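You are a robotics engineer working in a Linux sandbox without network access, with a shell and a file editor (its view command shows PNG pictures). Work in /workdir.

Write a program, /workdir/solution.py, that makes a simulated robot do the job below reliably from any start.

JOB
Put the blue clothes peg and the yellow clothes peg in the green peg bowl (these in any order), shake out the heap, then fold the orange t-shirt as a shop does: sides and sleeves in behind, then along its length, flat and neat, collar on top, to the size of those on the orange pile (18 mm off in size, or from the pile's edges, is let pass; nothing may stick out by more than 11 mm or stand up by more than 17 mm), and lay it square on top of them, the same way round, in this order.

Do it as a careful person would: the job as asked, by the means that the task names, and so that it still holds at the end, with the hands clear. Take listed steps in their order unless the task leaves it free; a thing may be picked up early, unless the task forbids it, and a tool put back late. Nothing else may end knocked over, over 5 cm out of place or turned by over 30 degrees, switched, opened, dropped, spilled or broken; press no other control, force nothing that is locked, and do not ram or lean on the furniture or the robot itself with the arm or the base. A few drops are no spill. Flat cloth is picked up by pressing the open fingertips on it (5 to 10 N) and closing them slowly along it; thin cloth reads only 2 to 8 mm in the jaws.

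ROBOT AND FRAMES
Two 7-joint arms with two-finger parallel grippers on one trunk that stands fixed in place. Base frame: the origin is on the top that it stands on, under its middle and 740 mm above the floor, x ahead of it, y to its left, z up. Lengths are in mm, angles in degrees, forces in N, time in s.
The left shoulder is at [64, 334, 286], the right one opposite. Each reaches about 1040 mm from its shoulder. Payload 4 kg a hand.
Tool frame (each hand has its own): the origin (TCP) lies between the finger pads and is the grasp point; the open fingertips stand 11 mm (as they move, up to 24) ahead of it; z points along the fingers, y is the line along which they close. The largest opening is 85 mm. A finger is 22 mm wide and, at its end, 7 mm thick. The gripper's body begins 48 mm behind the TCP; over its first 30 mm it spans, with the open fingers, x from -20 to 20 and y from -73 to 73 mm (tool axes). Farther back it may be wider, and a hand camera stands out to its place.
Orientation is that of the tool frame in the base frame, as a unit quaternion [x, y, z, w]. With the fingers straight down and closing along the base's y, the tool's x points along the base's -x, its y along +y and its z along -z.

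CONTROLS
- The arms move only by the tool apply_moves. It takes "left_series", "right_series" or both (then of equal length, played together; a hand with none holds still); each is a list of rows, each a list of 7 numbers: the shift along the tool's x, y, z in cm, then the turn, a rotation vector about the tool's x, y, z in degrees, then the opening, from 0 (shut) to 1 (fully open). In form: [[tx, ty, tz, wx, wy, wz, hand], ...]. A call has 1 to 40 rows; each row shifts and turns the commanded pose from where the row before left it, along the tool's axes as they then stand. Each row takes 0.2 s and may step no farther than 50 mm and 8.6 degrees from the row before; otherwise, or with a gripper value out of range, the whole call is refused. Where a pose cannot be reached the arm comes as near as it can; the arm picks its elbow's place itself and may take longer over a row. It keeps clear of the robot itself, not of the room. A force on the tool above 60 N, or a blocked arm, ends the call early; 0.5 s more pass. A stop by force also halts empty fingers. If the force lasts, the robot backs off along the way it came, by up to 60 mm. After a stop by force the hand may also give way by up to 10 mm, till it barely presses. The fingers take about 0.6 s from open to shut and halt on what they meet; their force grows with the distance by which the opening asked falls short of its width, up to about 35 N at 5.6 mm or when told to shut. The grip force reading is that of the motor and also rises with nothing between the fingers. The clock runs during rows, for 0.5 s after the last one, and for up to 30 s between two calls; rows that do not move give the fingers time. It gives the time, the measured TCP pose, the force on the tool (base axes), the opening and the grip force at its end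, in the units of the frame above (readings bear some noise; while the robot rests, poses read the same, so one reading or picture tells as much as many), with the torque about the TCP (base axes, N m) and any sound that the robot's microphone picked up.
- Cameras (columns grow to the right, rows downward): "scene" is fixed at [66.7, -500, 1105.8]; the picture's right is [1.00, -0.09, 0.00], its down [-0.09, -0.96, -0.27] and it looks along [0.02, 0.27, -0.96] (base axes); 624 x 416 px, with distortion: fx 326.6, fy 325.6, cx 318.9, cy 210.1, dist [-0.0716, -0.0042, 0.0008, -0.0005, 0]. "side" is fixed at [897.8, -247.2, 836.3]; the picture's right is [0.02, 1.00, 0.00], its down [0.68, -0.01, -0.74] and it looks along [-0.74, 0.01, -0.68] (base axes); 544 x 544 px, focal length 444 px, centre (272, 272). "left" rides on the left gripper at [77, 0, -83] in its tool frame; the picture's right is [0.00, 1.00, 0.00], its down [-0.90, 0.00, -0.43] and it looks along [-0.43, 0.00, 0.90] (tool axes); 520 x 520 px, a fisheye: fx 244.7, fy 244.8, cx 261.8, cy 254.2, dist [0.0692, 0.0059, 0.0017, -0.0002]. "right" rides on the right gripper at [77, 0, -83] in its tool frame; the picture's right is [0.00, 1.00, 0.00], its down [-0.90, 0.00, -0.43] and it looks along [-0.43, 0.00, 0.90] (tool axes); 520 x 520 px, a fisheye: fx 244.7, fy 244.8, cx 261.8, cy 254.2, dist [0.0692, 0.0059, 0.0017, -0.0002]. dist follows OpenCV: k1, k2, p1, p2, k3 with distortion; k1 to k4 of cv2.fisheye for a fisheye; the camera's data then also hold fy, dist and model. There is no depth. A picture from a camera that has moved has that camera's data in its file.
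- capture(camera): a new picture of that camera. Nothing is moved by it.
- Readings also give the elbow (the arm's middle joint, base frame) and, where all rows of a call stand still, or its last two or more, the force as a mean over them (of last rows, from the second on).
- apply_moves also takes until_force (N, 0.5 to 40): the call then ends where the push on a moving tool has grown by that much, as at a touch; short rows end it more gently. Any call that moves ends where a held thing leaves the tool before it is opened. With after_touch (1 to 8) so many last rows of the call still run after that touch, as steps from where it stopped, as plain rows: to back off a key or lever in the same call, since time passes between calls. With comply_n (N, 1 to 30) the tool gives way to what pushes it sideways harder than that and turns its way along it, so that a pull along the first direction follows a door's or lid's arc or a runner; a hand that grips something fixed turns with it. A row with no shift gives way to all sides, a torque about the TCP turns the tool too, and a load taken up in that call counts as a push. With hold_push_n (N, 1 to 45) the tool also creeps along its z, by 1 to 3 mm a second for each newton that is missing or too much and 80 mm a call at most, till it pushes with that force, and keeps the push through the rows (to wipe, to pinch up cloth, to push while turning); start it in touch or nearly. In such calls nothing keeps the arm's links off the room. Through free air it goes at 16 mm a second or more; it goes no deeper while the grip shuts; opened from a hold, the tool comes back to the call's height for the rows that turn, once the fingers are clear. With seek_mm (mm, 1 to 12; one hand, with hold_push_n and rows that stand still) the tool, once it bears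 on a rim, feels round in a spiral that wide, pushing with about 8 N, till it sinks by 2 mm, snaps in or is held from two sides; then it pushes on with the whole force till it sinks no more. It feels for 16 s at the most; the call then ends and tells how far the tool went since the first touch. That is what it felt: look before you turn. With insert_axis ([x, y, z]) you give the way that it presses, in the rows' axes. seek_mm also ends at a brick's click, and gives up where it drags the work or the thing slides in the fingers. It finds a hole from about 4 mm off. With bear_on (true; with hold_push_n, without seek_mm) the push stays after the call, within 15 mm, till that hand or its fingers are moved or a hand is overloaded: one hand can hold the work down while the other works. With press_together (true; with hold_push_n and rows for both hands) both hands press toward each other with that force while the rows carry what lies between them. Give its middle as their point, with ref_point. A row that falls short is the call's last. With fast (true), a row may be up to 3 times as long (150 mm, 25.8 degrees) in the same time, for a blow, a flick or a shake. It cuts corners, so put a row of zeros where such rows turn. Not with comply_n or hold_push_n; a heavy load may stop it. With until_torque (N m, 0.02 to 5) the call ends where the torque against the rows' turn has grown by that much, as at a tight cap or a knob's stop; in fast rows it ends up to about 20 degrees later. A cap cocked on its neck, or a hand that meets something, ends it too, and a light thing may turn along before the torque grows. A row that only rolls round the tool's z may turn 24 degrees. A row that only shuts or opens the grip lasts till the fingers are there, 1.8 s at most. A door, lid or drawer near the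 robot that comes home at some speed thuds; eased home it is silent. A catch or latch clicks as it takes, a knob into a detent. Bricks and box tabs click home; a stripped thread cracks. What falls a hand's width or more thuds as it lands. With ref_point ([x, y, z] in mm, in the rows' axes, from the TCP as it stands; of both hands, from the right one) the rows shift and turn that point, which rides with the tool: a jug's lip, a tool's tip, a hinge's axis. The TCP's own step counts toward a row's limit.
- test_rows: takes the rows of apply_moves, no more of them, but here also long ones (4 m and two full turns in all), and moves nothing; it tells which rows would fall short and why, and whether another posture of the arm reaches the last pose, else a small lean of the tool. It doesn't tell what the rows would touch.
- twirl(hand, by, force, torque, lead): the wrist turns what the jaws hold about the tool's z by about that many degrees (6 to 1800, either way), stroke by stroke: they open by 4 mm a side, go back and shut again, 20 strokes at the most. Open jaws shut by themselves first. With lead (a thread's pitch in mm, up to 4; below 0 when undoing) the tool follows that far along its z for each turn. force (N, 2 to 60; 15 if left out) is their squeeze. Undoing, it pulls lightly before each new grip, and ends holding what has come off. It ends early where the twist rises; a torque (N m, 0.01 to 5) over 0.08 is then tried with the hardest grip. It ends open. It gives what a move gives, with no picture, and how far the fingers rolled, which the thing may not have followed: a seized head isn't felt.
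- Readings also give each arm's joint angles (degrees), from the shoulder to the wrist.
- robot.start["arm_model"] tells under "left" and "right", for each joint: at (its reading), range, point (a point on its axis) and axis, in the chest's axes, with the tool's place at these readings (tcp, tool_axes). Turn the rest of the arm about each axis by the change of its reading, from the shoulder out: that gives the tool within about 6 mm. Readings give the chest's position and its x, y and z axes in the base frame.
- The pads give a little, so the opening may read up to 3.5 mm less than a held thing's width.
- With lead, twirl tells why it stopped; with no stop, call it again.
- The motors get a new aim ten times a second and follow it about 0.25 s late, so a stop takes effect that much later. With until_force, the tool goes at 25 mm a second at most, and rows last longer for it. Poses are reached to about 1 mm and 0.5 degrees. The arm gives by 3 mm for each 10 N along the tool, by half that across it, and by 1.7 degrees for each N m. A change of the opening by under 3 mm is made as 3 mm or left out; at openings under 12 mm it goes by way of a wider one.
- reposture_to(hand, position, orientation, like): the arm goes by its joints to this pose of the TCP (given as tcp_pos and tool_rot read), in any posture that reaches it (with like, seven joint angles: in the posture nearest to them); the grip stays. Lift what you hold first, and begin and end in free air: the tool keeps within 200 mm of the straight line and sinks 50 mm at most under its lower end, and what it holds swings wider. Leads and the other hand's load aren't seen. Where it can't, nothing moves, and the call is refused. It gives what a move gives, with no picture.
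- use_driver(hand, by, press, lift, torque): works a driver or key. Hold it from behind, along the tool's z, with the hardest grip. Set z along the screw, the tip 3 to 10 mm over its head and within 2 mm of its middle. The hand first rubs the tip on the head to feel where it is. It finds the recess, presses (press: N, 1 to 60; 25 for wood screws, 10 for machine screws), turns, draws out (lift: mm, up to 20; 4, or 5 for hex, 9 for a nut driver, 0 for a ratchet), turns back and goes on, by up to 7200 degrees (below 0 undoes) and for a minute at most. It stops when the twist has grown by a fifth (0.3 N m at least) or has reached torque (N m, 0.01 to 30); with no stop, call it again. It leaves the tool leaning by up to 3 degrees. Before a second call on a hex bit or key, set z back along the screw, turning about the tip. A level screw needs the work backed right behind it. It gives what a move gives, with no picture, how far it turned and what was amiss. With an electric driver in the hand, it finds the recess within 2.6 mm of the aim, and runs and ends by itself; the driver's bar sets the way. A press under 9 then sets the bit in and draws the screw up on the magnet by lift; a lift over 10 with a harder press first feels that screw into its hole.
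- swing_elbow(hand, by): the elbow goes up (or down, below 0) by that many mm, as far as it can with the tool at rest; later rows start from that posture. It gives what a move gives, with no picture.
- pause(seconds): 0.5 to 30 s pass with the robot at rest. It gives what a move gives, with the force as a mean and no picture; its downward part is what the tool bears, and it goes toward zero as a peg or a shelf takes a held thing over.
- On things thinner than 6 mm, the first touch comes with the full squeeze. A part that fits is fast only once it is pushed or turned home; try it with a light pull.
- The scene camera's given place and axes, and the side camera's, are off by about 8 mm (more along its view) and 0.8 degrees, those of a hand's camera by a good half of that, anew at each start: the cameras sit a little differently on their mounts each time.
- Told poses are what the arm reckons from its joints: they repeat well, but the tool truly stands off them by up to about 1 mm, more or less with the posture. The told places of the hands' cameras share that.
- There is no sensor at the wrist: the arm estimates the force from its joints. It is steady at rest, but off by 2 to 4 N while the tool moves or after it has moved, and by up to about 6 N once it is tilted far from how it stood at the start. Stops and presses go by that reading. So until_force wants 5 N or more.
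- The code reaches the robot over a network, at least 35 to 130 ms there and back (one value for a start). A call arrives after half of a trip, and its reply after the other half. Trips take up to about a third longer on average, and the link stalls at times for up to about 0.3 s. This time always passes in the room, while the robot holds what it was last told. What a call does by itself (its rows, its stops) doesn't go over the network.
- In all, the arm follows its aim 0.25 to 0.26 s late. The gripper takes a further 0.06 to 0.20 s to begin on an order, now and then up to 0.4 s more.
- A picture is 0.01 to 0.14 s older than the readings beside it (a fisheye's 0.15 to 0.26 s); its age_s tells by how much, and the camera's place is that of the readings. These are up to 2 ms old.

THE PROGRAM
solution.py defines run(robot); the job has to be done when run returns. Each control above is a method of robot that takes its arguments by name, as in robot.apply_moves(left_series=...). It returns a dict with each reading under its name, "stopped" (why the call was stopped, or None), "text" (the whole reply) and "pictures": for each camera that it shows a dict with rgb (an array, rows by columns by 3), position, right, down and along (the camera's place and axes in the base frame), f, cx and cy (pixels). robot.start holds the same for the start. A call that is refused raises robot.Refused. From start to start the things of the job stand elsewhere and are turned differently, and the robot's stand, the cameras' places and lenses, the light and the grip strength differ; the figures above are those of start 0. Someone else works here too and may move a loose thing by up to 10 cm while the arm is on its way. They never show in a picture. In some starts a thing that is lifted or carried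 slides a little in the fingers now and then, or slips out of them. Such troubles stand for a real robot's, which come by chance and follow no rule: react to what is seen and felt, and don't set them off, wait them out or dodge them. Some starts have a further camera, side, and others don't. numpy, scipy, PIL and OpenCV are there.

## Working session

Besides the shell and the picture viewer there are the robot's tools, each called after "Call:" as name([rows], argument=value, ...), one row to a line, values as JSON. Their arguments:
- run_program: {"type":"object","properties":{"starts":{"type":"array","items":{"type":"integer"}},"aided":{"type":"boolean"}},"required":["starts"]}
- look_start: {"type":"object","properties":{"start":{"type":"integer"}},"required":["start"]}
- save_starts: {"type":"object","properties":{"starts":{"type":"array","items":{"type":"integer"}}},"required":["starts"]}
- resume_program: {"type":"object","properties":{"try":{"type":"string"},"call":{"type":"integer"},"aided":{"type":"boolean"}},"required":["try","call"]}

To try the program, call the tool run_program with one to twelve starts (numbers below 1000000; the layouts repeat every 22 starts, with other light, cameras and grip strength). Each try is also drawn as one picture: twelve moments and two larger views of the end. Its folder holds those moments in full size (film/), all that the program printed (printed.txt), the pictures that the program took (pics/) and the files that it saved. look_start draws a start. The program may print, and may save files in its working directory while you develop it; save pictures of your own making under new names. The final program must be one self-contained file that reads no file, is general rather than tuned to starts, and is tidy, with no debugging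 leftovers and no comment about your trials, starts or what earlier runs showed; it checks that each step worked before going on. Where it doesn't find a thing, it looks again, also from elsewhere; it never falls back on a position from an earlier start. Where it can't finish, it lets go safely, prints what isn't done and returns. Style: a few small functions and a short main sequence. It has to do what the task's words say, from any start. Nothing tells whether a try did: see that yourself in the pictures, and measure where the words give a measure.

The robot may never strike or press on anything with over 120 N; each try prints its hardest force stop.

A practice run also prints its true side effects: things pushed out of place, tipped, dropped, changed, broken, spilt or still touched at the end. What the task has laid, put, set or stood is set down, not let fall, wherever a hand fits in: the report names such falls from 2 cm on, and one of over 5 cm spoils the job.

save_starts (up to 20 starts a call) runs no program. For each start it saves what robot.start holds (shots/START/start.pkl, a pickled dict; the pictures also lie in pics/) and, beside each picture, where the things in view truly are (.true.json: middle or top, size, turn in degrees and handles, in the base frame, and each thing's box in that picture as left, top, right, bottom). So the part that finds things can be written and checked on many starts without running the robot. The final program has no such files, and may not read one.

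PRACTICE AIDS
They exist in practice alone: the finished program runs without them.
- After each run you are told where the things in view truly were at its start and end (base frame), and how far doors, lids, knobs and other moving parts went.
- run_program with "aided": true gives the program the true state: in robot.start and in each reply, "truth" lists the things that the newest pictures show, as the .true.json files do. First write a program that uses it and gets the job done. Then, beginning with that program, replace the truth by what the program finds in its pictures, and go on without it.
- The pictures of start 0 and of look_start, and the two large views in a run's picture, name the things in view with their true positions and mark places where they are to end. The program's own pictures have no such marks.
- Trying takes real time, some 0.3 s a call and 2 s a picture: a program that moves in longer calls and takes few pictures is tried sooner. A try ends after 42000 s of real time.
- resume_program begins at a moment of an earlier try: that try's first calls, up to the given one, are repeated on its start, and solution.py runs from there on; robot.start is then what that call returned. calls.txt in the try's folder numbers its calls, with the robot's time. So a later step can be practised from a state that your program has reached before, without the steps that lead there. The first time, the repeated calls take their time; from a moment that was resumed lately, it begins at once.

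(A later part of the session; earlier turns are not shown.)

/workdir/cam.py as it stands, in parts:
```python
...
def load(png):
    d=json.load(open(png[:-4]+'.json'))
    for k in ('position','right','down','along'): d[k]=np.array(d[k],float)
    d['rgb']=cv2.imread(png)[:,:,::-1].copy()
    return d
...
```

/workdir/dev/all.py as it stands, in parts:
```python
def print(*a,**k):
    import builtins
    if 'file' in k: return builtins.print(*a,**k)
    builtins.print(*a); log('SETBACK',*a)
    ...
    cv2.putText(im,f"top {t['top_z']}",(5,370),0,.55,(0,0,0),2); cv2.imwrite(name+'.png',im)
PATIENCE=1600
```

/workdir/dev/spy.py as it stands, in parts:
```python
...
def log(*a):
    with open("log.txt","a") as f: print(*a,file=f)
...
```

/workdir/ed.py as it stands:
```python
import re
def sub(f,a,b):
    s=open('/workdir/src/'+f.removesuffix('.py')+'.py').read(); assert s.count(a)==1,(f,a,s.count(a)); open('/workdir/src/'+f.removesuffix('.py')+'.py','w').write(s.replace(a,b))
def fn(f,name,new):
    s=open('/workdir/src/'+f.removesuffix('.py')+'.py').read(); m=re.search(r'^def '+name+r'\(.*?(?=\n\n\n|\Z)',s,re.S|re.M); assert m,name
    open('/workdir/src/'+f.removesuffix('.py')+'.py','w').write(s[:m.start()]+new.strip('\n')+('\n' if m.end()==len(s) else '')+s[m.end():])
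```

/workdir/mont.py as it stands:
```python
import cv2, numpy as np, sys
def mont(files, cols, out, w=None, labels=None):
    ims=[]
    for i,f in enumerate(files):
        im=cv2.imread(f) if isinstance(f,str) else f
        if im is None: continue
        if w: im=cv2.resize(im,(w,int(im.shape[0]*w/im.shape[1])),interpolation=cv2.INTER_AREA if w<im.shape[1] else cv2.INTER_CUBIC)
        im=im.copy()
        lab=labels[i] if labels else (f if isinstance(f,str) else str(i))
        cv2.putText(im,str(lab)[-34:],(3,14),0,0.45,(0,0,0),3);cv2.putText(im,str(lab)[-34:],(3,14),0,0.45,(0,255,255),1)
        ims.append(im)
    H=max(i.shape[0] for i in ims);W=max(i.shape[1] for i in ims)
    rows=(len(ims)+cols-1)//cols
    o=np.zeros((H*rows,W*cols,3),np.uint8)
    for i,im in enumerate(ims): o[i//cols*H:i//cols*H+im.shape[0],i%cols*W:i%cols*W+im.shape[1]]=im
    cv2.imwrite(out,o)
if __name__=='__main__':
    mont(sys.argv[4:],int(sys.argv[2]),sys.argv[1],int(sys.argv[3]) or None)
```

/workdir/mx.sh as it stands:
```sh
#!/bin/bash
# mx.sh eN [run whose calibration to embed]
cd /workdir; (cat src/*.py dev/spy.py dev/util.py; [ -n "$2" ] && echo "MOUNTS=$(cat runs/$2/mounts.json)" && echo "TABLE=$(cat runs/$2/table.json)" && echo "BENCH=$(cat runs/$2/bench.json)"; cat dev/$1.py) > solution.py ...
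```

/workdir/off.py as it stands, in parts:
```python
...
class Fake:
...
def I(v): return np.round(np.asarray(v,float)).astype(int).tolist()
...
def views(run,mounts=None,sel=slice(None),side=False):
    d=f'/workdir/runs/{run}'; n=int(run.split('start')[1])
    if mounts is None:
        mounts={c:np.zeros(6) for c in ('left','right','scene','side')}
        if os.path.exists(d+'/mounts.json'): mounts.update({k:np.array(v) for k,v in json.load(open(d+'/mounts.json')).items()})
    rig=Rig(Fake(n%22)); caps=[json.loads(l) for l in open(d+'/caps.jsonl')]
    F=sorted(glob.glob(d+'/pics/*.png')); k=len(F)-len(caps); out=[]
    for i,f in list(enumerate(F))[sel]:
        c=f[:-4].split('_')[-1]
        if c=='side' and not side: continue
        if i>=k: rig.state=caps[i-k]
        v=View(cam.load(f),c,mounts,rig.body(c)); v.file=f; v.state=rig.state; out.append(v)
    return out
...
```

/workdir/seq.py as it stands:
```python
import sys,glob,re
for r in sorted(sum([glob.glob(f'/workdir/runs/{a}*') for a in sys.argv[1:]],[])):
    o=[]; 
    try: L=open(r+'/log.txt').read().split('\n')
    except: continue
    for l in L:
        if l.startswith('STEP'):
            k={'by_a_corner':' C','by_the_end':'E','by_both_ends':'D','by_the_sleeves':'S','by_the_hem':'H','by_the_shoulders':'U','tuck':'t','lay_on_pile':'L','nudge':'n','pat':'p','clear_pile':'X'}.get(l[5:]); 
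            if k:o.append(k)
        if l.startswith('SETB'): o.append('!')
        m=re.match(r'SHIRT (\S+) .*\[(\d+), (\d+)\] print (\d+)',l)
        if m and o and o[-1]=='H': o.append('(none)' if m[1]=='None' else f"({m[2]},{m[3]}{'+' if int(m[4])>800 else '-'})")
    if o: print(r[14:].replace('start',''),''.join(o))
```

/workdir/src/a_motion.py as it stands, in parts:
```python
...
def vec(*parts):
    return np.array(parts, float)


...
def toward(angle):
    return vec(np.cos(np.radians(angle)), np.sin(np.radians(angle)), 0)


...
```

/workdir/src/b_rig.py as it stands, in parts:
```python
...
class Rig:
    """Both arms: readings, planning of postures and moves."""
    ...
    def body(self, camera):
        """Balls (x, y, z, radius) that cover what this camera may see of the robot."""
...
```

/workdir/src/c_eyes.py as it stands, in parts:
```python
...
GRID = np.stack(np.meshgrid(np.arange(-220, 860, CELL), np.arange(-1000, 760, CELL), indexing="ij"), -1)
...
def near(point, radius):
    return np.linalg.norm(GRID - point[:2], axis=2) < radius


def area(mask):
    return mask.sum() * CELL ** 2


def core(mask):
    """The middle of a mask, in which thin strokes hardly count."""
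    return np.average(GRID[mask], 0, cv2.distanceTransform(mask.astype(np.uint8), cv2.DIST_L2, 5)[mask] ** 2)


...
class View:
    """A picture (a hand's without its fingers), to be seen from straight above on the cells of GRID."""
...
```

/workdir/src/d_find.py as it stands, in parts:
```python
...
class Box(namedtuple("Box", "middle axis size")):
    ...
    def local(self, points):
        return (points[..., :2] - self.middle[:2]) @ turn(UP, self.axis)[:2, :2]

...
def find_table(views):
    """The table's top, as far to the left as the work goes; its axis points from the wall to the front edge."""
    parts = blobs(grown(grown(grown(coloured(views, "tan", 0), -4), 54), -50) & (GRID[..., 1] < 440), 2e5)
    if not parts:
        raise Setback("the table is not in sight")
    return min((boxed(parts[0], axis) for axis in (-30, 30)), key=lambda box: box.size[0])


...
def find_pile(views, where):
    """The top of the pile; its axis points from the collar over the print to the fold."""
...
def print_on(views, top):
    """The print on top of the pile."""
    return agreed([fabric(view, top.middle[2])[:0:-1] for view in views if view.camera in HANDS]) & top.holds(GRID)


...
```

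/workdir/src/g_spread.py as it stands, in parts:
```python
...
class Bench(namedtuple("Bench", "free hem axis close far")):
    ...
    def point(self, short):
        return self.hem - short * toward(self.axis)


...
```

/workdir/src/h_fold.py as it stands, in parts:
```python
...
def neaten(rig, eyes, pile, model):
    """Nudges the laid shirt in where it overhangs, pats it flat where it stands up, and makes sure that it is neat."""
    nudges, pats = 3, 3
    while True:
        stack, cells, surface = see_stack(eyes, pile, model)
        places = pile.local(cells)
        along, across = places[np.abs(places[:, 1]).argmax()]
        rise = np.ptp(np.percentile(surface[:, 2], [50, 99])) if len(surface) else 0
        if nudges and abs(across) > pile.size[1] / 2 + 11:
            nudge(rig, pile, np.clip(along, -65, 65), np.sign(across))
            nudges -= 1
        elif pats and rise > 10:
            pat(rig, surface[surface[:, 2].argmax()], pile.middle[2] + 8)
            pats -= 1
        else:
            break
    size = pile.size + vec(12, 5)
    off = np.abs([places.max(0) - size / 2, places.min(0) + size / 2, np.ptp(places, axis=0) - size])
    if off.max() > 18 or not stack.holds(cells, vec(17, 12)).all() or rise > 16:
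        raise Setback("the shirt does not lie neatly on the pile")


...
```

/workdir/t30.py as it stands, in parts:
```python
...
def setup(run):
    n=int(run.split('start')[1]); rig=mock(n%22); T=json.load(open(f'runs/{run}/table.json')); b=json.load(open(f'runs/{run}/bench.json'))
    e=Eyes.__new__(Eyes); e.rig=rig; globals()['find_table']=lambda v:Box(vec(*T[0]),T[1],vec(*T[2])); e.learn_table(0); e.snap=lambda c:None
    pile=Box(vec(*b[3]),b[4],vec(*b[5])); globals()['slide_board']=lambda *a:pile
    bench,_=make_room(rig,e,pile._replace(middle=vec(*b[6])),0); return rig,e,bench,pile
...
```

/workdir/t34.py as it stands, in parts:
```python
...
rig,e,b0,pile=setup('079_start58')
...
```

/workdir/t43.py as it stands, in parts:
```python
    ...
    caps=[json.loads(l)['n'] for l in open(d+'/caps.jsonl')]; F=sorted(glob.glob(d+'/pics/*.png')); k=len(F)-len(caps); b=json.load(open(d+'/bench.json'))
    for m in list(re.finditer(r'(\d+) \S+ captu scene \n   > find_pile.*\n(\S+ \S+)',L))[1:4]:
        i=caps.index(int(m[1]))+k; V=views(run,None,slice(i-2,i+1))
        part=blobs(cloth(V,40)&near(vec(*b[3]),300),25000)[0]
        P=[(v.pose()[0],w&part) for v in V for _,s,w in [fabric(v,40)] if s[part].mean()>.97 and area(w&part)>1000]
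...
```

```bash
cd /workdir && for d in runs/07[89]*; do echo -n "${d#runs/} "; grep METRIC $d/log.txt | tail -1 | cut -c1-200; done | grep METRIC; python3 seq.py 079; tail -5 runs/079_start27/printed.txt; python3 -c "
import json
l=[json.loads(x) for x in open('runs/079_start27/caps.jsonl')][-1]
for t in l['truth']: print(json.dumps(t)[:600])"
```

```text
078_start25 METRIC  fold [[112, -105], [114, 100]] w 205 loose [[-120, -91], [-115, 98]] w 189 hem [[-116, -35], [-106, 57]] neck [-112, -1] top 90.0
078_start26 METRIC  fold [[110, -101], [107, 102]] w 203 loose [[-118, -100], [-114, 100]] w 200 hem [[-121, -46], [-113, 61]] neck [-116, -5] top 89.0
078_start28 METRIC  fold [[110, -110], [117, 94]] w 204 loose [[-82, -118], [-90, 110]] w 227 hem [[-98, -86], [-109, 53]] neck [-103, 7] top 88.0
078_start31 METRIC  fold [[105, -100], [116, 94]] w 194 loose [[-122, -91], [-91, 102]] w 192 hem [[-124, -39], [-110, 27]] neck [-116, 4] top 88.0
078_start36 078_start37 079_start27 METRIC  fold [[111, -100], [114, 97]] w 197 loose [[-117, -106], [-96, 111]] w 217 hem [[-124, -53], [-108, 20]] neck [-114, 6] top 88.0
079_start32 METRIC  fold [[109, -105], [120, 100]] w 205 loose [[-112, -112], [-97, 106]] w 219 hem [[-118, -63], [-111, 37]] neck [-113, 13] top 88.0
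079_start33 METRIC  fold [[110, -98], [119, 90]] w 188 loose [[-117, -87], [-89, 110]] w 197 hem [[-119, -43], [-105, 30]] neck [-112, 12] top 92.0
079_start34 METRIC  fold [[112, -98], [114, 101]] w 199 loose [[-96, -91], [-98, 106]] w 197 hem [[-111, -49], [-99, 44]] neck [-106, 8] top 87.0
079_start35 METRIC  fold [[114, -98], [116, 97]] w 195 loose [[-109, -115], [-99, 112]] w 227 hem [[-118, -72], [-112, 32]] neck [-115, 13] top 85.0
079_start38 METRIC  fold [[117, -87], [113, 97]] w 183 loose [[-114, -92], [-98, 108]] w 199 hem [[-121, -47], [-110, 42]] neck [-107, 10] top 87.0
079_start39 METRIC  fold [[110, -102], [120, 104]] w 206 loose [[-118, -90], [-81, 117]] w 207 hem [[-113, -34], [-110, 42]] neck [-110, 13] top 85.0
079_start41 METRIC  fold [[113, -108], [118, 103]] w 211 loose [[-111, -101], [-115, 92]] w 193 hem [[-107, -52], [-114, 32]] neck [-114, 9] top 86.0
079_start43 METRIC  fold [[108, -102], [120, 98]] w 200 loose [[-127, -78], [-110, 111]] w 189 hem [[-130, -62], [-119, 66]] neck [-104, 0] top 92.0
079_start44 METRIC  fold [[111, -110], [115, 102]] w 212 loose [[-121, -104], [-116, 85]] w 189 hem [[-123, -63], [-112, 42]] neck [-103, -18] top 88.0
079_start58 METRIC  fold [[120, -95], [109, 98]] w 192 loose [[-109, -121], [-110, 93]] w 214 hem [[-109, -121], [-84, 44]] neck [-109, -40] top 96.0
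079_27 ! CDSH(471,349+)ttLnnppp
079_32  CDSH(474,354+)ttLpp
079_33 ! CEDS CEDSH(473,346-)H(480,352+)ttLn
079_34  CEDSH(476,344-)H(480,342+)ttLppp
079_35  CDSH(476,352+)ttLppp
079_38  CDH(443,348+)t!X CEEDSH(475,343+)ttLnn
079_39  CDSH(483,348+)ttLn
079_41 ! CDSH(476,351+)ttL!X CDH(477,341+)ttLnppp
079_43  CDSH(473,352+)ttL
079_44  CEEDSH(462,346-)H(456,340+)t!X CEDSH(467,344-)H(475,348+)ttLppp!X CEEDSH(480,346+)ttLnppp
079_58  CEEDS CEEDS CEEDS CDS CEEDSH(473,317-)H(459,328+)ttL!X CEEDS CEEDSH(465,319-)H(453,313+)tt!X CEEDS CEEDS CEEDH(461,323-)H(461,329+)ttL!X CEEDS CDS CEEDSH(none) CEEDH(437,307+)U CEEDSH(466,318-)H(468,318+)t!
079_59  CEDS CEDS! CEED! CDS! CDS CEDS! CDH(458,344+)U!H(441,352+)U!H(439,354+) CEDS! CEDSH(409,343-)U!H(421,350+)U!!
Taking the peg anew: a place is out of reach
{"name": "blue clothes peg", "centre": [204.0, -47.0, 27.0], "size": [72.0, 18.0, 15.0], "yaw": 89.0, "tilt": 14, "foot_top_z": [17.0, 37.0]}
{"name": "green peg bowl", "centre": [213.0, -47.0, 32.0], "size": [110.0, 110.0, 41.0], "yaw": 89.0, "tilt": 0, "foot_top_z": [12.0, 53.0]}
{"name": "yellow clothes peg", "centre": [226.0, -47.0, 28.0], "size": [72.0, 18.0, 15.0], "yaw": 91.0, "tilt": 9, "foot_top_z": [17.0, 38.0]}
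{"name": "orange t-shirt", "centre": [298.0, -247.0, 66.0], "corners": [[409.0, -148.0, 73.0], [200.0, -131.0, 68.0], [174.0, -347.0, 60.0], [403.0, -345.0, 73.0]], "top_z": 88.0, "own_corners": [[169.0, -294.0, 64.0], [186.0, -221.0, 73.0], [254.0, -272.0, 79.0], [234.0, -253.0, 70.0]], "lies_open": 0.29, "neck": [180.0, -235.0, 73.0]}
{"name": "folded orange t-shirt", "centre": [294.0, -243.0, 43.0], "size": [215.0, 244.0, 21.0], "yaw": 89.0, "tilt": 0, "foot_top_z": [33.0, 53.0]}
{"name": "folded orange t-shirt", "centre": [288.0, -249.0, 22.0], "size": [215.0, 244.0, 21.0], "yaw": 86.0, "tilt": 0, "foot_top_z": [12.0, 33.0]}
{"name": "shirt board", "centre": [291.0, -175.0, 6.0], "size": [380.0, 300.0, 12.0], "yaw": 88.0, "tilt": 0, "foot_top_z": [0.0, 12.0]}
```

```bash
cd /workdir && python3 - <<'EOF'
import glob,re
for d in sorted(glob.glob('runs/07[89]*')):
    out=[]
    for l in open(d+'/log.txt'):
        if l.startswith('STEP lay'): out=[]
        if l.startswith('RELIEF'): r=re.findall(r'\[(.*?)\]',l); a=r[0].split(', ') if r else None
        if l.startswith('METRIC') and a: out.append(f"{a[2]}/{a[4]}/{a[5]}@{r[1].rsplit(',',1)[0].replace(' ','')}=T{l.split()[-1][:-2]}")
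        if l.startswith('STEP pat'): out.append('p')
        if l.startswith('STEP nudge'): out.append('n')
        if l.startswith('STACK'): s=l[6:].strip()
    if out: print(d[5:],' '.join(out),s)
EOF
```

```text
078_start25 80/90/92@444,211=T95 n 80/92/104@444,214=T95 p 78/90/92@245,394=T95 p 80/89/89@306,268=T90 off [[3, 2], [-4, -4], [7, 6]] out [9, 5]
078_start26 79/87/87@389,210=T89 off [[1, 3], [-7, -7], [9, 10]] out [7, 4]
078_start28 80/91/112@318,387=T91 n 80/94/94@275,210=T94 p 80/86/112@300,394=T88 n 80/86/88@333,289=T88 off [[6, 7], [1, -8], [5, 15]] out [10, 8]
078_start31 77/89/89@386,211=T90 n 78/87/95@322,211=T90 n 78/90/90@357,215=T91 p 77/86/92@442,213=T88 n 78/86/86@273,217=T88 off [[3, 5], [-5, -1], [8, 6]] out [7, 6]
079_start27 77/98/98@371,209=T89 n 77/88/88@358,212=T89 n 79/107/109@274,380=T89 p 77/88/101@293,212=T89 p 77/103/106@264,394=T88 p 77/86/86@300,286=T88 off [[4, 7], [-3, -6], [7, 13]] out [8, 10]
079_start32 80/91/92@426,213=T91 p 79/89/89@259,208=T90 p 79/86/94@457,382=T88 off [[5, 4], [-5, -6], [9, 10]] out [7, 5]
079_start33 79/91/91@413,222=T92 n 81/90/91@432,223=T92 off [[3, 4], [-5, 2], [8, 2]] out [12, 8]
079_start34 77/95/95@304,284=T99 p 76/86/88@346,279=T94 p 76/86/86@334,271=T89 p 76/83/83@419,225=T87 off [[5, 2], [-4, 1], [9, 2]] out [12, 9]
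079_start35 78/90/90@329,275=T98 p 76/87/88@259,394=T97 p 76/88/88@407,218=T89 p 76/84/90@398,367=T85 off [[1, 8], [-5, -8], [6, 17]] out [7, 8]
079_start38 76/85/86@421,399=T87 n 76/85/86@425,390=T86 n 77/85/85@405,228=T87 off [[9, 0], [-3, -6], [12, 5]] out [10, 8]
079_start39 75/81/81@413,219=T84 n 75/83/83@391,358=T85 off [[5, 8], [-3, 1], [8, 7]] out [8, 7]
079_start41 74/86/93@395,397=T88 n 75/86/87@376,397=T87 p 74/86/93@447,391=T86 p 74/86/90@400,397=T86 p 74/86/114@399,397=T86 off [[5, 8], [-3, -4], [8, 12]] out [6, 4]
079_start43 78/87/89@243,393=T92 off [[4, 5], [-10, -2], [14, 6]] out [11, 9]
079_start44 79/97/103@232,365=T96 n 79/100/100@232,370=T96 p 79/97/112@437,215=T96 p 79/95/121@232,212=T94 p 79/89/95@231,368=T88 off [[5, 8], [-4, -6], [9, 14]] out [7, 6]
079_start58 83/87/87@412,251=T96 off [[5, 8], [-4, -6], [9, 14]] out [7, 6]
```

```bash
cd /workdir && python3 - <<'EOF'
from ed import *
sub('h_fold','nudges, pats = 3, 3','nudges, pats = 3, 4')
sub('h_fold','elif pats and rise > 10:','elif pats and rise > 8:')
EOF
sed -i 's/^PATIENCE=1600/PATIENCE=1900/' dev/all.py; cat > t44.py <<'EOF'
from off import *
bad=0
for n in sorted(int(x) for x in os.listdir('shots') if x.isdigit()):
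    f=Fake(n); rig=Rig(f); mounts={c:np.zeros(6) for c in ('left','right','scene')}
    V=[View(f.start['pictures'][c],c,mounts,rig.body(c)) for c in mounts]; t=find_table(V)
    print(n,round(t.axis),I(t.size),I((rig.chain['right'].foot-t.point(-t.size[0]/2,0))@toward(t.axis)),end=' | ')
EOF
./py t44.py; ./mx.sh all; cp -r src src_old3
```

```text
0 0 [874, 1228] 281 | 1 0 [734, 1200] 281 | 2 0 [842, 1274] 281 | 3 0 [878, 1296] 281 | 4 0 [770, 1188] 281 | 5 0 [946, 1326] 281 | 6 0 [874, 1242] 281 | 7 0 [872, 1176] 281 | 8 0 [722, 1224] 281 | 9 0 [772, 1192] 281 | 10 0 [876, 1294] 281 | 11 0 [924, 1342] 281 | 12 0 [774, 1196] 281 | 13 0 [872, 1252] 281 | 14 0 [904, 1212] 281 | 15 47 [805, 1264] 106 | 16 0 [726, 1218] 281 | 17 0 [790, 1204] 281 | 18 0 [872, 1246] 281 | 19 0 [826, 1296] 281 | 20 0 [884, 1328] 281 | 21 0 [914, 1194] 281 | 22 0 [904, 1246] 281 | 23 0 [724, 1184] 281 | 44 0 [746, 1250] 281 | 100 0 [866, 1186] 281 | 101 0 [768, 1228] 281 | 102 0 [874, 1240] 281 | 103 45 [820, 1276] 120 | 104 0 [914, 1222] 281 | 105 0 [802, 1176] 281 | 106 0 [872, 1246] 281 | 107 -1 [775, 1283] 285 | 108 -3 [856, 1351] 299 | 109 0 [800, 1196] 281 | 110 0 [876, 1254] 281 | 111 0 [728, 1192] 281 | 112 0 [874, 1284] 281 | 113 0 [872, 1296] 281 | 114 0 [914, 1196] 281 | 115 -8 [796, 1458] 284 | 116 0 [868, 1240] 281 | 117 0 [872, 1196] 281 | 118 0 [796, 1242] 281 | 119 0 [792, 1190] 281 | 120 0 [954, 1300] 281 | 121 0 [752, 1328] 281 | 122 0 [788, 1188] 281 | 123 0 [874, 1242] 281 | 124 0 [872, 1268] 281 | 125 46 [814, 1273] 113 | 126 0 [718, 1198] 281 | 127 0 [906, 1206] 281 | 128 0 [868, 1240] 281 | 129 0 [908, 1286] 281 | 130 0 [858, 1320] 281 | 131 0 [870, 1184] 281 | 132 0 [872, 1262] 281 | 133 0 [852, 1192] 281 | 134 0 [950, 1288] 281 | 135 0 [875, 1262] 282 | 136 -5 [813, 1224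] 286 | 137 0 [910, 1328] 281 | 138 0 [786, 1236] 281 | 139 0 [876, 1212] 281 | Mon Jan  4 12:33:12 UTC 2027
```

Call:
run_program(starts=[146,147,168,169,45,46,51,52,40,42], aided=true)

```text
start 146: the program ran to its end; ended at 1998 s after 1012 calls; force stops 0; side effects: pile board was pushed out of place; picture: runs/083_start146/film.png
truly, at the start (base frame, mm): blue clothes peg middle [244.0, 76.0, 20.0], turned -144.0 degrees; green peg bowl middle [142.0, 63.0, 32.0], turned 93.0 degrees; yellow clothes peg middle [322.0, 72.0, 20.0], turned 105.0 degrees; orange t-shirt middle [35.0, -627.0, 35.0], its own corners (two of the hem, then the upper outer ends) [[114.0, -616.0, 2.0], [44.0, -650.0, 1.0], [-2.0, -533.0, 1.0], [109.0, -686.0, 3.0]], the middle of its top edge [-67.0, -596.0, 2.0], 18% lying open; folded orange t-shirt middle [237.0, -124.0, 43.0], turned 94.0 degrees; folded orange t-shirt middle [232.0, -131.0, 22.0], turned 91.0 degrees; shirt board middle [228.0, -58.0, 6.0], turned 93.0 degrees
truly, at the end (base frame, mm): blue clothes peg middle [168.0, 235.0, 28.0], turned -90.0 degrees; green peg bowl middle [183.0, 236.0, 32.0], turned 90.0 degrees; yellow clothes peg middle [193.0, 237.0, 27.0], turned 93.0 degrees; orange t-shirt middle [259.0, -184.0, 21.0], its own corners (two of the hem, then the upper outer ends) [[266.0, -417.0, 2.0], [231.0, -245.0, 37.0], [259.0, -65.0, 20.0], [210.0, -306.0, 1.0]], the middle of its top edge [291.0, -83.0, 7.0], 26% lying open; shirt board middle [268.0, 113.0, 6.0], turned 91.0 degrees; folded orange t-shirt middle [275.0, 46.0, 43.0], turned 92.0 degrees; folded orange t-shirt middle [269.0, 40.0, 22.0], turned 90.0 degrees
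Folding anew: the front of the shirt lies askew or in a pleat
Taking the shirt anew: a place is out of reach
Not done: the shirt is not folded neatly on the pile (there is no room beside the board).

start 147: the program ran to its end; ended at 599 s after 332 calls; force stops 0; side effects: none; picture: runs/083_start147/film.png
truly, at the start (base frame, mm): blue clothes peg middle [198.0, 256.0, 20.0], turned 124.0 degrees; green peg bowl middle [115.0, 170.0, 32.0], turned 136.0 degrees; yellow clothes peg middle [240.0, 300.0, 20.0], turned 148.0 degrees; orange t-shirt middle [589.0, -372.0, 35.0], its own corners (two of the hem, then the upper outer ends) [[633.0, -306.0, 2.0], [611.0, -382.0, 2.0], [494.0, -336.0, 1.0], [681.0, -357.0, 3.0]], the middle of its top edge [497.0, -427.0, 2.0], 18% lying open; folded orange t-shirt middle [313.0, 98.0, 43.0], turned 137.0 degrees; folded orange t-shirt middle [313.0, 90.0, 22.0], turned 135.0 degrees; shirt board middle [261.0, 141.0, 6.0], turned 136.0 degrees
truly, at the end (base frame, mm): blue clothes peg middle [233.0, 278.0, 28.0], turned 91.0 degrees; green peg bowl middle [247.0, 277.0, 32.0], turned 111.0 degrees; yellow clothes peg middle [255.0, 277.0, 26.0], turned -94.0 degrees; orange t-shirt middle [311.0, 102.0, 65.0], its own corners (two of the hem, then the upper outer ends) [[270.0, -29.0, 65.0], [201.0, 69.0, 63.0], [295.0, 66.0, 71.0], [274.0, 59.0, 61.0]], the middle of its top edge [223.0, 24.0, 61.0], 29% lying open; folded orange t-shirt middle [314.0, 96.0, 43.0], turned 137.0 degrees; folded orange t-shirt middle [314.0, 90.0, 22.0], turned 135.0 degrees; shirt board middle [261.0, 141.0, 6.0], turned 136.0 degrees
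truly, parts that move: light switch rocker turns from -7 (shut) to 7 (open) degrees: 7 at the start, 7 to 7 on the way, 7 at the end
Taking the peg anew: the blue peg is not in the jaws
Taking the peg anew: the blue peg is not in the jaws
Taking the peg anew: the blue peg is not in the jaws
Taking the peg anew: the blue peg is not in the jaws

start 168: the program ran to its end; ended at 1708 s after 865 calls; force stops 0; side effects: pile board was pushed out of place; picture: runs/083_start168/film.png
truly, at the start (base frame, mm): blue clothes peg middle [244.0, 76.0, 20.0], turned -144.0 degrees; green peg bowl middle [142.0, 63.0, 32.0], turned 93.0 degrees; yellow clothes peg middle [322.0, 72.0, 20.0], turned 105.0 degrees; orange t-shirt middle [35.0, -627.0, 35.0], its own corners (two of the hem, then the upper outer ends) [[114.0, -616.0, 2.0], [44.0, -650.0, 1.0], [-2.0, -533.0, 1.0], [109.0, -686.0, 3.0]], the middle of its top edge [-67.0, -596.0, 2.0], 18% lying open; folded orange t-shirt middle [237.0, -125.0, 43.0], turned 94.0 degrees; shirt board middle [228.0, -58.0, 6.0], turned 93.0 degrees; folded orange t-shirt middle [232.0, -131.0, 22.0], turned 91.0 degrees
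truly, at the end (base frame, mm): blue clothes peg middle [227.0, 485.0, 27.0], turned -89.0 degrees; green peg bowl middle [237.0, 486.0, 32.0], turned 90.0 degrees; yellow clothes peg middle [245.0, 485.0, 27.0], turned 91.0 degrees; orange t-shirt middle [246.0, -75.0, 8.0], its own corners (two of the hem, then the upper outer ends) [[290.0, 180.0, 19.0], [201.0, 170.0, 7.0], [264.0, -216.0, 5.0], [250.0, -186.0, 12.0]], the middle of its top edge [264.0, -289.0, 2.0], 54% lying open; shirt board middle [325.0, 365.0, 6.0], turned 92.0 degrees; folded orange t-shirt middle [333.0, 296.0, 43.0], turned 93.0 degrees; folded orange t-shirt middle [327.0, 290.0, 22.0], turned 90.0 degrees
Taking the shirt anew: the shirt is not in the jaws
Folding anew: the sides have not folded in evenly
Not done: the shirt is not folded neatly on the pile (there is no room beside the board).

start 169: the program ran to its end; ended at 1949 s after 1038 calls; force stops 0; side effects: none; picture: runs/083_start169/film.png
truly, at the start (base frame, mm): blue clothes peg middle [198.0, 257.0, 20.0], turned 124.0 degrees; green peg bowl middle [115.0, 170.0, 32.0], turned 136.0 degrees; yellow clothes peg middle [240.0, 300.0, 20.0], turned 148.0 degrees; orange t-shirt middle [589.0, -372.0, 35.0], its own corners (two of the hem, then the upper outer ends) [[633.0, -306.0, 2.0], [611.0, -382.0, 2.0], [494.0, -336.0, 1.0], [681.0, -357.0, 3.0]], the middle of its top edge [497.0, -427.0, 2.0], 18% lying open; folded orange t-shirt middle [313.0, 98.0, 43.0], turned 137.0 degrees; folded orange t-shirt middle [313.0, 90.0, 22.0], turned 135.0 degrees; shirt board middle [261.0, 141.0, 6.0], turned 136.0 degrees
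truly, at the end (base frame, mm): blue clothes peg middle [98.0, 170.0, 28.0], turned 95.0 degrees; green peg bowl middle [112.0, 170.0, 32.0], turned 136.0 degrees; yellow clothes peg middle [119.0, 168.0, 26.0], turned 87.0 degrees; orange t-shirt middle [457.0, -324.0, 11.0], its own corners (two of the hem, then the upper outer ends) [[614.0, -140.0, 2.0], [622.0, -477.0, 7.0], [433.0, -587.0, 8.0], [425.0, -69.0, 7.0]], the middle of its top edge [440.0, -344.0, 7.0], 57% lying open; folded orange t-shirt middle [314.0, 99.0, 43.0], turned 137.0 degrees; folded orange t-shirt middle [314.0, 90.0, 22.0], turned 135.0 degrees; shirt board middle [261.0, 141.0, 6.0], turned 136.0 degrees
truly, parts that move: light switch rocker turns from -7 (shut) to 7 (open) degrees: 7 at the start, 7 to 7 on the way, 7 at the end
Taking the peg anew: a move fell short
Folding anew: the shirt does not lie neatly on the pile
Folding anew: the front of the shirt lies askew or in a pleat
Folding anew: the shirt does not lie neatly on the pile
Taking the shirt anew: a place is out of reach
Taking the shirt anew: a place is out of reach
Not done: the shirt is not folded neatly on the pile (the shirt does not come to lie flat).

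start 45: the program ran to its end; ended at 648 s after 362 calls; force stops 0; side effects: none; picture: runs/083_start45/film.png
truly, at the start (base frame, mm): blue clothes peg middle [301.0, 111.0, 20.0], turned 87.0 degrees; green peg bowl middle [183.0, 93.0, 32.0], turned 99.0 degrees; yellow clothes peg middle [361.0, 120.0, 20.0], turned 111.0 degrees; orange t-shirt middle [154.0, -597.0, 35.0], its own corners (two of the hem, then the upper outer ends) [[229.0, -625.0, 2.0], [150.0, -621.0, 2.0], [166.0, -497.0, 1.0], [190.0, -684.0, 3.0]], the middle of its top edge [79.0, -521.0, 2.0], 18% lying open; folded orange t-shirt middle [296.0, -85.0, 43.0], turned 100.0 degrees; folded orange t-shirt middle [291.0, -92.0, 22.0], turned 97.0 degrees; shirt board middle [280.0, -19.0, 6.0], turned 99.0 degrees
truly, at the end (base frame, mm): blue clothes peg middle [175.0, 92.0, 28.0], turned 93.0 degrees; green peg bowl middle [190.0, 92.0, 32.0], turned 98.0 degrees; yellow clothes peg middle [199.0, 93.0, 27.0], turned 96.0 degrees; orange t-shirt middle [313.0, -86.0, 67.0], its own corners (two of the hem, then the upper outer ends) [[201.0, -152.0, 63.0], [196.0, -87.0, 69.0], [292.0, -137.0, 75.0], [258.0, -101.0, 59.0]], the middle of its top edge [194.0, -94.0, 69.0], 27% lying open; folded orange t-shirt middle [305.0, -84.0, 43.0], turned 100.0 degrees; folded orange t-shirt middle [301.0, -92.0, 22.0], turned 98.0 degrees; shirt board middle [290.0, -19.0, 6.0], turned 99.0 degrees

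start 46: the program ran to its end; ended at 505 s after 271 calls; force stops 0; side effects: none; picture: runs/083_start46/film.png
truly, at the start (base frame, mm): blue clothes peg middle [363.0, 19.0, 20.0], turned 83.0 degrees; green peg bowl middle [260.0, 7.0, 32.0], turned -84.0 degrees; yellow clothes peg middle [423.0, 24.0, 20.0], turned 107.0 degrees; orange t-shirt middle [141.0, -650.0, 35.0], its own corners (two of the hem, then the upper outer ends) [[221.0, -653.0, 2.0], [144.0, -674.0, 2.0], [121.0, -551.0, 1.0], [203.0, -721.0, 3.0]], the middle of its top edge [46.0, -601.0, 2.0], 18% lying open; folded orange t-shirt middle [344.0, -175.0, 43.0], turned 96.0 degrees; folded orange t-shirt middle [339.0, -182.0, 22.0], turned 93.0 degrees; shirt board middle [333.0, -109.0, 6.0], turned 95.0 degrees
truly, at the end (base frame, mm): blue clothes peg middle [244.0, 2.0, 28.0], turned 92.0 degrees; green peg bowl middle [256.0, 3.0, 32.0], turned -83.0 degrees; yellow clothes peg middle [264.0, 3.0, 27.0], turned 94.0 degrees; orange t-shirt middle [352.0, -181.0, 66.0], its own corners (two of the hem, then the upper outer ends) [[237.0, -247.0, 64.0], [222.0, -118.0, 67.0], [302.0, -197.0, 65.0], [291.0, -190.0, 62.0]], the middle of its top edge [235.0, -189.0, 61.0], 29% lying open; folded orange t-shirt middle [345.0, -180.0, 43.0], turned 96.0 degrees; folded orange t-shirt middle [340.0, -186.0, 22.0], turned 94.0 degrees; shirt board middle [333.0, -113.0, 6.0], turned 95.0 degrees

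start 51: the program ran to its end; ended at 1284 s after 678 calls; force stops 0; side effects: none; picture: runs/083_start51/film.png
truly, at the start (base frame, mm): blue clothes peg middle [318.0, 110.0, 20.0], turned 79.0 degrees; green peg bowl middle [223.0, 112.0, 32.0], turned -86.0 degrees; yellow clothes peg middle [390.0, 124.0, 20.0], turned 124.0 degrees; orange t-shirt middle [20.0, -582.0, 35.0], its own corners (two of the hem, then the upper outer ends) [[98.0, -599.0, 2.0], [19.0, -606.0, 2.0], [19.0, -481.0, 1.0], [68.0, -663.0, 3.0]], the middle of its top edge [-64.0, -517.0, 2.0], 18% lying open; folded orange t-shirt middle [286.0, -82.0, 43.0], turned 92.0 degrees; folded orange t-shirt middle [280.0, -89.0, 22.0], turned 89.0 degrees; shirt board middle [280.0, -15.0, 6.0], turned 91.0 degrees
truly, at the end (base frame, mm): blue clothes peg middle [212.0, 113.0, 28.0], turned 92.0 degrees; green peg bowl middle [223.0, 114.0, 32.0], turned -86.0 degrees; yellow clothes peg middle [234.0, 115.0, 27.0], turned 96.0 degrees; orange t-shirt middle [299.0, -83.0, 66.0], its own corners (two of the hem, then the upper outer ends) [[181.0, -129.0, 62.0], [187.0, -66.0, 70.0], [258.0, -109.0, 76.0], [247.0, -87.0, 59.0]], the middle of its top edge [181.0, -85.0, 62.0], 28% lying open; folded orange t-shirt middle [288.0, -79.0, 43.0], turned 91.0 degrees; folded orange t-shirt middle [282.0, -86.0, 22.0], turned 89.0 degrees; shirt board middle [282.0, -13.0, 6.0], turned 90.0 degrees
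Folding anew: a side has not folded in neatly
Folding anew: the front of the shirt lies askew or in a pleat

start 52: the program ran to its end; ended at 490 s after 279 calls; force stops 0; side effects: none; picture: runs/083_start52/film.png
truly, at the start (base frame, mm): blue clothes peg middle [328.0, 59.0, 20.0], turned 84.0 degrees; green peg bowl middle [209.0, 46.0, 32.0], turned 96.0 degrees; yellow clothes peg middle [388.0, 65.0, 20.0], turned 108.0 degrees; orange t-shirt middle [159.0, -632.0, 35.0], its own corners (two of the hem, then the upper outer ends) [[237.0, -616.0, 2.0], [168.0, -654.0, 2.0], [116.0, -540.0, 1.0], [235.0, -686.0, 3.0]], the middle of its top edge [55.0, -606.0, 2.0], 18% lying open; folded orange t-shirt middle [313.0, -136.0, 43.0], turned 97.0 degrees; folded orange t-shirt middle [308.0, -143.0, 22.0], turned 94.0 degrees; shirt board middle [301.0, -70.0, 6.0], turned 96.0 degrees
truly, at the end (base frame, mm): blue clothes peg middle [199.0, 47.0, 27.0], turned 92.0 degrees; green peg bowl middle [211.0, 47.0, 32.0], turned 95.0 degrees; yellow clothes peg middle [220.0, 48.0, 27.0], turned 94.0 degrees; orange t-shirt middle [322.0, -137.0, 66.0], its own corners (two of the hem, then the upper outer ends) [[215.0, -176.0, 64.0], [197.0, -102.0, 62.0], [267.0, -147.0, 73.0], [261.0, -162.0, 66.0]], the middle of its top edge [200.0, -145.0, 75.0], 28% lying open; folded orange t-shirt middle [317.0, -136.0, 43.0], turned 97.0 degrees; folded orange t-shirt middle [311.0, -143.0, 22.0], turned 94.0 degrees; shirt board middle [304.0, -70.0, 6.0], turned 96.0 degrees

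start 40: the program ran to its end; ended at 528 s after 282 calls; force stops 0; side effects: none; picture: runs/083_start40/film.png
truly, at the start (base frame, mm): blue clothes peg middle [408.0, 49.0, 20.0], turned 80.0 degrees; green peg bowl middle [288.0, 44.0, 32.0], turned 92.0 degrees; yellow clothes peg middle [468.0, 51.0, 20.0], turned 104.0 degrees; orange t-shirt middle [74.0, -672.0, 35.0], its own corners (two of the hem, then the upper outer ends) [[150.0, -698.0, 2.0], [71.0, -696.0, 2.0], [83.0, -572.0, 1.0], [114.0, -758.0, 3.0]], the middle of its top edge [-3.0, -599.0, 2.0], 18% lying open; folded orange t-shirt middle [380.0, -145.0, 43.0], turned 93.0 degrees; folded orange t-shirt middle [375.0, -151.0, 22.0], turned 91.0 degrees; shirt board middle [372.0, -78.0, 6.0], turned 92.0 degrees
truly, at the end (base frame, mm): blue clothes peg middle [276.0, 43.0, 27.0], turned 91.0 degrees; green peg bowl middle [286.0, 43.0, 32.0], turned 93.0 degrees; yellow clothes peg middle [298.0, 44.0, 28.0], turned 94.0 degrees; orange t-shirt middle [384.0, -150.0, 66.0], its own corners (two of the hem, then the upper outer ends) [[262.0, -223.0, 64.0], [273.0, -129.0, 66.0], [358.0, -183.0, 65.0], [328.0, -148.0, 62.0]], the middle of its top edge [265.0, -143.0, 62.0], 29% lying open; folded orange t-shirt middle [380.0, -146.0, 43.0], turned 93.0 degrees; folded orange t-shirt middle [374.0, -153.0, 22.0], turned 90.0 degrees; shirt board middle [372.0, -79.0, 6.0], turned 92.0 degrees

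start 42: the program ran to its end; ended at 508 s after 280 calls; force stops 0; side effects: none; picture: runs/083_start42/film.png
truly, at the start (base frame, mm): blue clothes peg middle [361.0, -34.0, 20.0], turned 77.0 degrees; green peg bowl middle [241.0, -32.0, 32.0], turned 89.0 degrees; yellow clothes peg middle [421.0, -35.0, 20.0], turned 101.0 degrees; orange t-shirt middle [77.0, -725.0, 35.0], its own corners (two of the hem, then the upper outer ends) [[157.0, -722.0, 2.0], [82.0, -749.0, 2.0], [50.0, -628.0, 1.0], [144.0, -791.0, 3.0]], the middle of its top edge [-21.0, -684.0, 2.0], 18% lying open; folded orange t-shirt middle [323.0, -226.0, 43.0], turned 90.0 degrees; shirt board middle [319.0, -159.0, 6.0], turned 89.0 degrees; folded orange t-shirt middle [317.0, -232.0, 22.0], turned 88.0 degrees
truly, at the end (base frame, mm): blue clothes peg middle [225.0, -31.0, 27.0], turned 90.0 degrees; green peg bowl middle [234.0, -31.0, 32.0], turned 89.0 degrees; yellow clothes peg middle [246.0, -30.0, 28.0], turned 92.0 degrees; orange t-shirt middle [324.0, -228.0, 66.0], its own corners (two of the hem, then the upper outer ends) [[202.0, -271.0, 63.0], [200.0, -174.0, 66.0], [274.0, -256.0, 74.0], [270.0, -237.0, 60.0]], the middle of its top edge [207.0, -227.0, 68.0], 28% lying open; folded orange t-shirt middle [318.0, -225.0, 43.0], turned 90.0 degrees; folded orange t-shirt middle [312.0, -232.0, 22.0], turned 87.0 degrees; shirt board middle [314.0, -158.0, 6.0], turned 89.0 degrees
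```

```bash
cd /workdir; python3 seq.py 083; cat > t45.py <<'EOF'
import glob,re,sys
for d in sorted(glob.glob('runs/'+sys.argv[1]+'*')):
    out=[]; s=m=''
    def flush():
        if out: print(d[5:],' '.join(out),'\n     ',s,'\n     ',m)
    for l in open(d+'/log.txt'):
        if l.startswith('STEP lay'): flush(); out=[]; s=''
        if l.startswith('RELIEF'): r=re.findall(r'\[(.*?)\]',l); a=r[0].split(', ') if r else None
        if l.startswith('METRIC') and a: out.append(f"{a[2]}/{a[4]}/{a[5]}=T{l.split()[-1][:-2]}"); m=l[8:].strip()
        if l.startswith('STEP pat'): out.append('p')
        if l.startswith('STEP nudge'): out.append('n')
        if l.startswith('SETBACK Folding') and 'side' not in l: out.append('['+l[22:].strip()+']')
        if l.startswith('STACK'): s=l[6:].strip()
    flush()
EOF
python3 t45.py 083; ls runs/083_start147/pics | wc -l
```

```text
083_146  CEEDS CDS CEEDSH(473,346-)H(472,346+)ttL!X CEDSH(479,346-)H(none) CE! CEEDSH(none) CEEDS CEEDS C!
083_147 !!!! CDSH(475,352+)ttLnnpp
083_168  CEEDSH(472,346-)H(461,346+)U CEEDS CD! CEEDS CDSH(469,346+)tt!X CEDSH(468,346-)H(458,346+)UH(471,346+)tt!
083_169 ! CDSH(477,354+)ttLnnnpp!X CDSH(467,349+)ttL!X CDSH(448,354+)UH(469,349+)ttLnnnpppp!X CDSH(474,354-)H! CEDSH(465,357-)UH(476,354-)H! CDS!
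083_40  CDSH(478,352+)ttLpp
083_42  CDSH(479,352+)ttLnp
083_45  CEDS CEDSH(470,352+)ttL
083_46  CDSH(476,350+)ttLp
083_51  CEDSH(473,346-)H(483,346+)t!X CDSH(471,348+)ttL!X CEDSH(478,349-)H(479,348+)ttLpppp
083_52  CDSH(472,352+)ttLpp
083_start146 [the front of the shirt lies askew or in a pleat] 78/86/87=T92 
       
      fold [[107, -105], [114, 103]] w 208 loose [[-103, -108], [-98, 108]] w 217 hem [[-116, -55], [-100, 82]] neck [-106, -10] top 92.0
083_start147 76/87/88=T89 n 78/88/88=T89 n 78/88/88=T89 p 76/85/87=T88 p 75/82/82=T87 
      off [[1, 8], [-11, -1], [11, 9]] out [10, 3] 
      fold [[105, -100], [117, 102]] w 202 loose [[-120, -98], [-106, 116]] w 215 hem [[-121, -53], [-97, 64]] neck [-115, 17] top 87.0
083_start168 47/53/53=T30 
       
      fold [[-25, -573], [22, -120]] w 453 loose [[-218, -560], [-180, -109]] w 452 hem [[-33, -123], [-126, -123]] neck [-109, -578] top 30.0
083_start169 78/87/87=T88 n 77/84/93=T89 n 77/86/98=T89 n 77/87/87=T89 p 77/95/98=T87 p 77/84/90=T84 [the shirt does not lie neatly on the pile] 77/83/83=T84 
      off [[2, 17], [-6, 2], [7, 15]] out [14, 13] 
      fold [[108, -101], [111, 106]] w 207 loose [[-109, -95], [-119, 102]] w 197 hem [[-110, -37], [-124, 62]] neck [-110, 19] top 84.0
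083_start169 [the front of the shirt lies askew or in a pleat] 81/88/99=T90 
       
      fold [[113, -95], [115, 101]] w 195 loose [[-103, -100], [-114, 116]] w 216 hem [[-109, -54], [-113, 75]] neck [-110, 18] top 90.0
083_start169 75/109/111=T88 n 73/93/103=T90 n 75/91/102=T90 n 75/93/93=T91 p 75/87/87=T88 p 73/82/84=T84 p 73/84/84=T84 p 73/81/87=T84 [the shirt does not lie neatly on the pile] 73/82/82=T84 
      off [[0, 13], [-7, -16], [7, 29]] out [6, 9] 
      fold [[105, -106], [108, 109]] w 214 loose [[-124, -98], [-111, 116]] w 215 hem [[-125, -61], [-109, 73]] neck [-117, 7] top 84.0
083_start40 78/87/87=T88 p 77/86/87=T88 p 77/83/84=T84 
      off [[3, 2], [-7, -8], [11, 10]] out [8, 5] 
      fold [[106, -105], [116, 97]] w 202 loose [[-119, -110], [-103, 105]] w 215 hem [[-123, -70], [-106, 23]] neck [-115, 10] top 84.0
083_start42 77/86/110=T86 n 77/95/101=T86 p 77/84/87=T86 
      off [[4, 4], [-5, -3], [10, 7]] out [10, 5] 
      fold [[116, -101], [117, 97]] w 198 loose [[-114, -96], [-118, 80]] w 176 hem [[-117, -45], [-117, 53]] neck [-111, -1] top 86.0
083_start45 79/87/87=T87 
      off [[8, 1], [-6, -4], [14, 4]] out [8, 10] 
      fold [[111, -101], [117, 94]] w 195 loose [[-111, -99], [-105, 101]] w 200 hem [[-115, -48], [-108, 17]] neck [-112, 10] top 87.0
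083_start46 78/87/87=T89 p 76/84/85=T89 
      off [[4, 4], [-2, -6], [6, 10]] out [8, 3] 
      fold [[110, -108], [117, 101]] w 209 loose [[-116, -104], [-112, 91]] w 195 hem [[-115, -54], [-113, 75]] neck [-110, 3] top 89.0
083_start51 48/54/55=T25 
       
      fold [[96, -582], [124, -131]] w 451 loose [[-270, -467], [-134, -126]] w 342 hem [[72, -125], [-125, -135]] neck [-11, -594] top 25.0
083_start51 [the front of the shirt lies askew or in a pleat] 81/87/88=T88 
       
      fold [[108, -104], [117, 102]] w 206 loose [[-115, -93], [-98, 111]] w 204 hem [[-115, -49], [-112, 51]] neck [-111, 18] top 88.0
083_start51 79/89/89=T89 p 77/97/110=T87 p 76/85/86=T87 p 76/85/88=T87 p 76/85/85=T86 
      off [[10, 0], [-3, -5], [13, 4]] out [12, 11] 
      fold [[123, -101], [116, 101]] w 202 loose [[-89, -108], [-99, 95]] w 203 hem [[-107, -47], [-100, 16]] neck [-106, -4] top 86.0
083_start52 79/91/91=T93 p 78/88/90=T93 p 78/84/85=T86 
      off [[4, 3], [-4, -4], [8, 6]] out [6, 5] 
      fold [[110, -104], [111, 103]] w 207 loose [[-112, -95], [-103, 98]] w 193 hem [[-106, -29], [-115, 47]] neck [-117, 4] top 86.0
174
```

```bash
cd /workdir && ls runs/083_start{146,169,51}/end*; grep -n "RELIEF\|SETBACK\|STEP lay" runs/083_start169/log.txt | cut -c1-90 | awk '/RELIEF/{k++; print "end" k; next} {print}' | tr '\n' ' '; cat > t46.py <<'EOF'
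from off import *
import sys,re
for d in sys.argv[1:]:
    run=d.split('/')[1]; L=open(d+'/log.txt').read()
    if not glob.glob(d+'/pics/*.png'): continue
    caps=[json.loads(l)['n'] for l in open(d+'/caps.jsonl')]; F=sorted(glob.glob(d+'/pics/*.png')); k=len(F)-len(caps); b=json.load(open(d+'/bench.json')); model=None
    for m in list(re.finditer(r'(\d+) \S+ captu scene \n   > find_pile.*\n(\S+ \S+)',L)):
        if not (m[2].startswith('STEP lay') or model is not None): continue
        i=caps.index(int(m[1]))+k; V=views(run,None,slice(i-2,i+1)); p=find_pile(V,near(vec(*b[3]),300))
        if p is None: print(run,'none'); model=None; continue
        w=print_on(V,p)
        if m[2].startswith('STEP lay'): pile,model=p,w; continue
        print(run,m[2][:7],'area %.2f'%(area(w)/area(model)),'core',I(pile.local(core(w))-pile.local(core(model))),'mean',I(pile.local(GRID[w].mean(0))-pile.local(GRID[model].mean(0))),'axis %.1f'%(p.axis-pile.axis),'model at',I(pile.local(core(model)))); model=None
EOF
echo; ./py t46.py runs/083* runs/082* runs/079*
```

```text
runs/083_start146/end1.png
runs/083_start169/end1.png
runs/083_start169/end10.png
runs/083_start169/end11.png
runs/083_start169/end12.png
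runs/083_start169/end13.png
runs/083_start169/end14.png
runs/083_start169/end15.png
runs/083_start169/end16.png
runs/083_start169/end17.png
runs/083_start169/end2.png
runs/083_start169/end3.png
runs/083_start169/end4.png
runs/083_start169/end5.png
runs/083_start169/end6.png
runs/083_start169/end7.png
runs/083_start169/end8.png
runs/083_start169/end9.png
runs/083_start51/end1.png
runs/083_start51/end2.png
runs/083_start51/end3.png
runs/083_start51/end4.png
runs/083_start51/end5.png
runs/083_start51/end6.png
runs/083_start51/end7.png
97:SETBACK Taking the peg anew: a move fell short 351:STEP lay_on_pile end1 end2 end3 end4 end5 end6 502:SETBACK Folding anew: the shirt does not lie neatly on the pile end7 772:STEP lay_on_pile 807:SETBACK Folding anew: the front of the shirt lies askew or in a pleat end8 1163:STEP lay_on_pile end9 end10 end11 end12 end13 end14 end15 end16 1353:SETBACK Folding anew: the shirt does not lie neatly on the pile end17 1577:SETBACK Taking the shirt anew: a place is out of reach 1896:SETBACK Taking the shirt anew: a place is out of reach 2041:SETBACK Not done: the shirt is not folded neatly on the pile (the shirt does not come 
083_start146 none
083_start147 RELIEF  area 1.03 core [-2, 15] mean [-2, 15] axis -1.3 model at [33, -6]
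083_start169 none
083_start169 none
083_start169 none
083_start40 RELIEF  area 0.94 core [-3, 11] mean [-4, 11] axis 1.5 model at [33, -3]
083_start42 RELIEF  area 0.94 core [-1, 5] mean [-2, 6] axis 2.5 model at [33, -3]
083_start45 RELIEF  area 1.01 core [0, 14] mean [2, 16] axis 3.7 model at [32, -4]
083_start46 RELIEF  area 0.98 core [-2, 5] mean [-3, 5] axis 0.7 model at [32, -3]
083_start51 SETBACK area 0.92 core [0, 16] mean [-1, 16] axis 2.0 model at [33, -3]
083_start51 RELIEF  area 0.86 core [-4, 4] mean [-6, 6] axis 3.3 model at [34, -3]
083_start52 RELIEF  area 0.85 core [0, 5] mean [-1, 6] axis 0.9 model at [33, -4]
082_start103 RELIEF  area 0.90 core [-6, 10] mean [-5, 11] axis -0.6 model at [33, -6]
082_start103 SETBACK area 0.83 core [-15, 13] mean [-16, 14] axis 2.3 model at [37, -2]
079_start27 RELIEF  area 0.93 core [0, 6] mean [-3, 7] axis 0.4 model at [32, -3]
079_start32 RELIEF  area 0.95 core [0, 13] mean [0, 14] axis 1.1 model at [32, -3]
079_start33 RELIEF  area 0.88 core [-10, 13] mean [-12, 13] axis -1.2 model at [33, -3]
079_start34 RELIEF  area 0.84 core [-11, 12] mean [-14, 12] axis 0.8 model at [32, -3]
079_start35 RELIEF  area 0.90 core [-2, 9] mean [-4, 10] axis 2.1 model at [33, -3]
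079_start38 RELIEF  area 0.95 core [-1, 12] mean [0, 12] axis 0.2 model at [33, -4]
079_start39 RELIEF  area 0.91 core [0, 8] mean [-2, 9] axis -1.4 model at [33, -3]
079_start41 SETBACK area 0.78 core [-3, 3] mean [-11, 3] axis 1.8 model at [32, -3]
079_start41 RELIEF  area 0.93 core [2, 14] mean [0, 14] axis -1.0 model at [33, -4]
079_start43 RELIEF  area 0.83 core [6, 8] mean [4, 8] axis -2.8 model at [33, -4]
079_start44 RELIEF  area 0.79 core [-4, -2] mean [-8, -2] axis 2.2 model at [32, -3]
079_start44 RELIEF  area 0.87 core [8, -2] mean [7, -2] axis -0.6 model at [32, -3]
079_start58 none
079_start58 none
```

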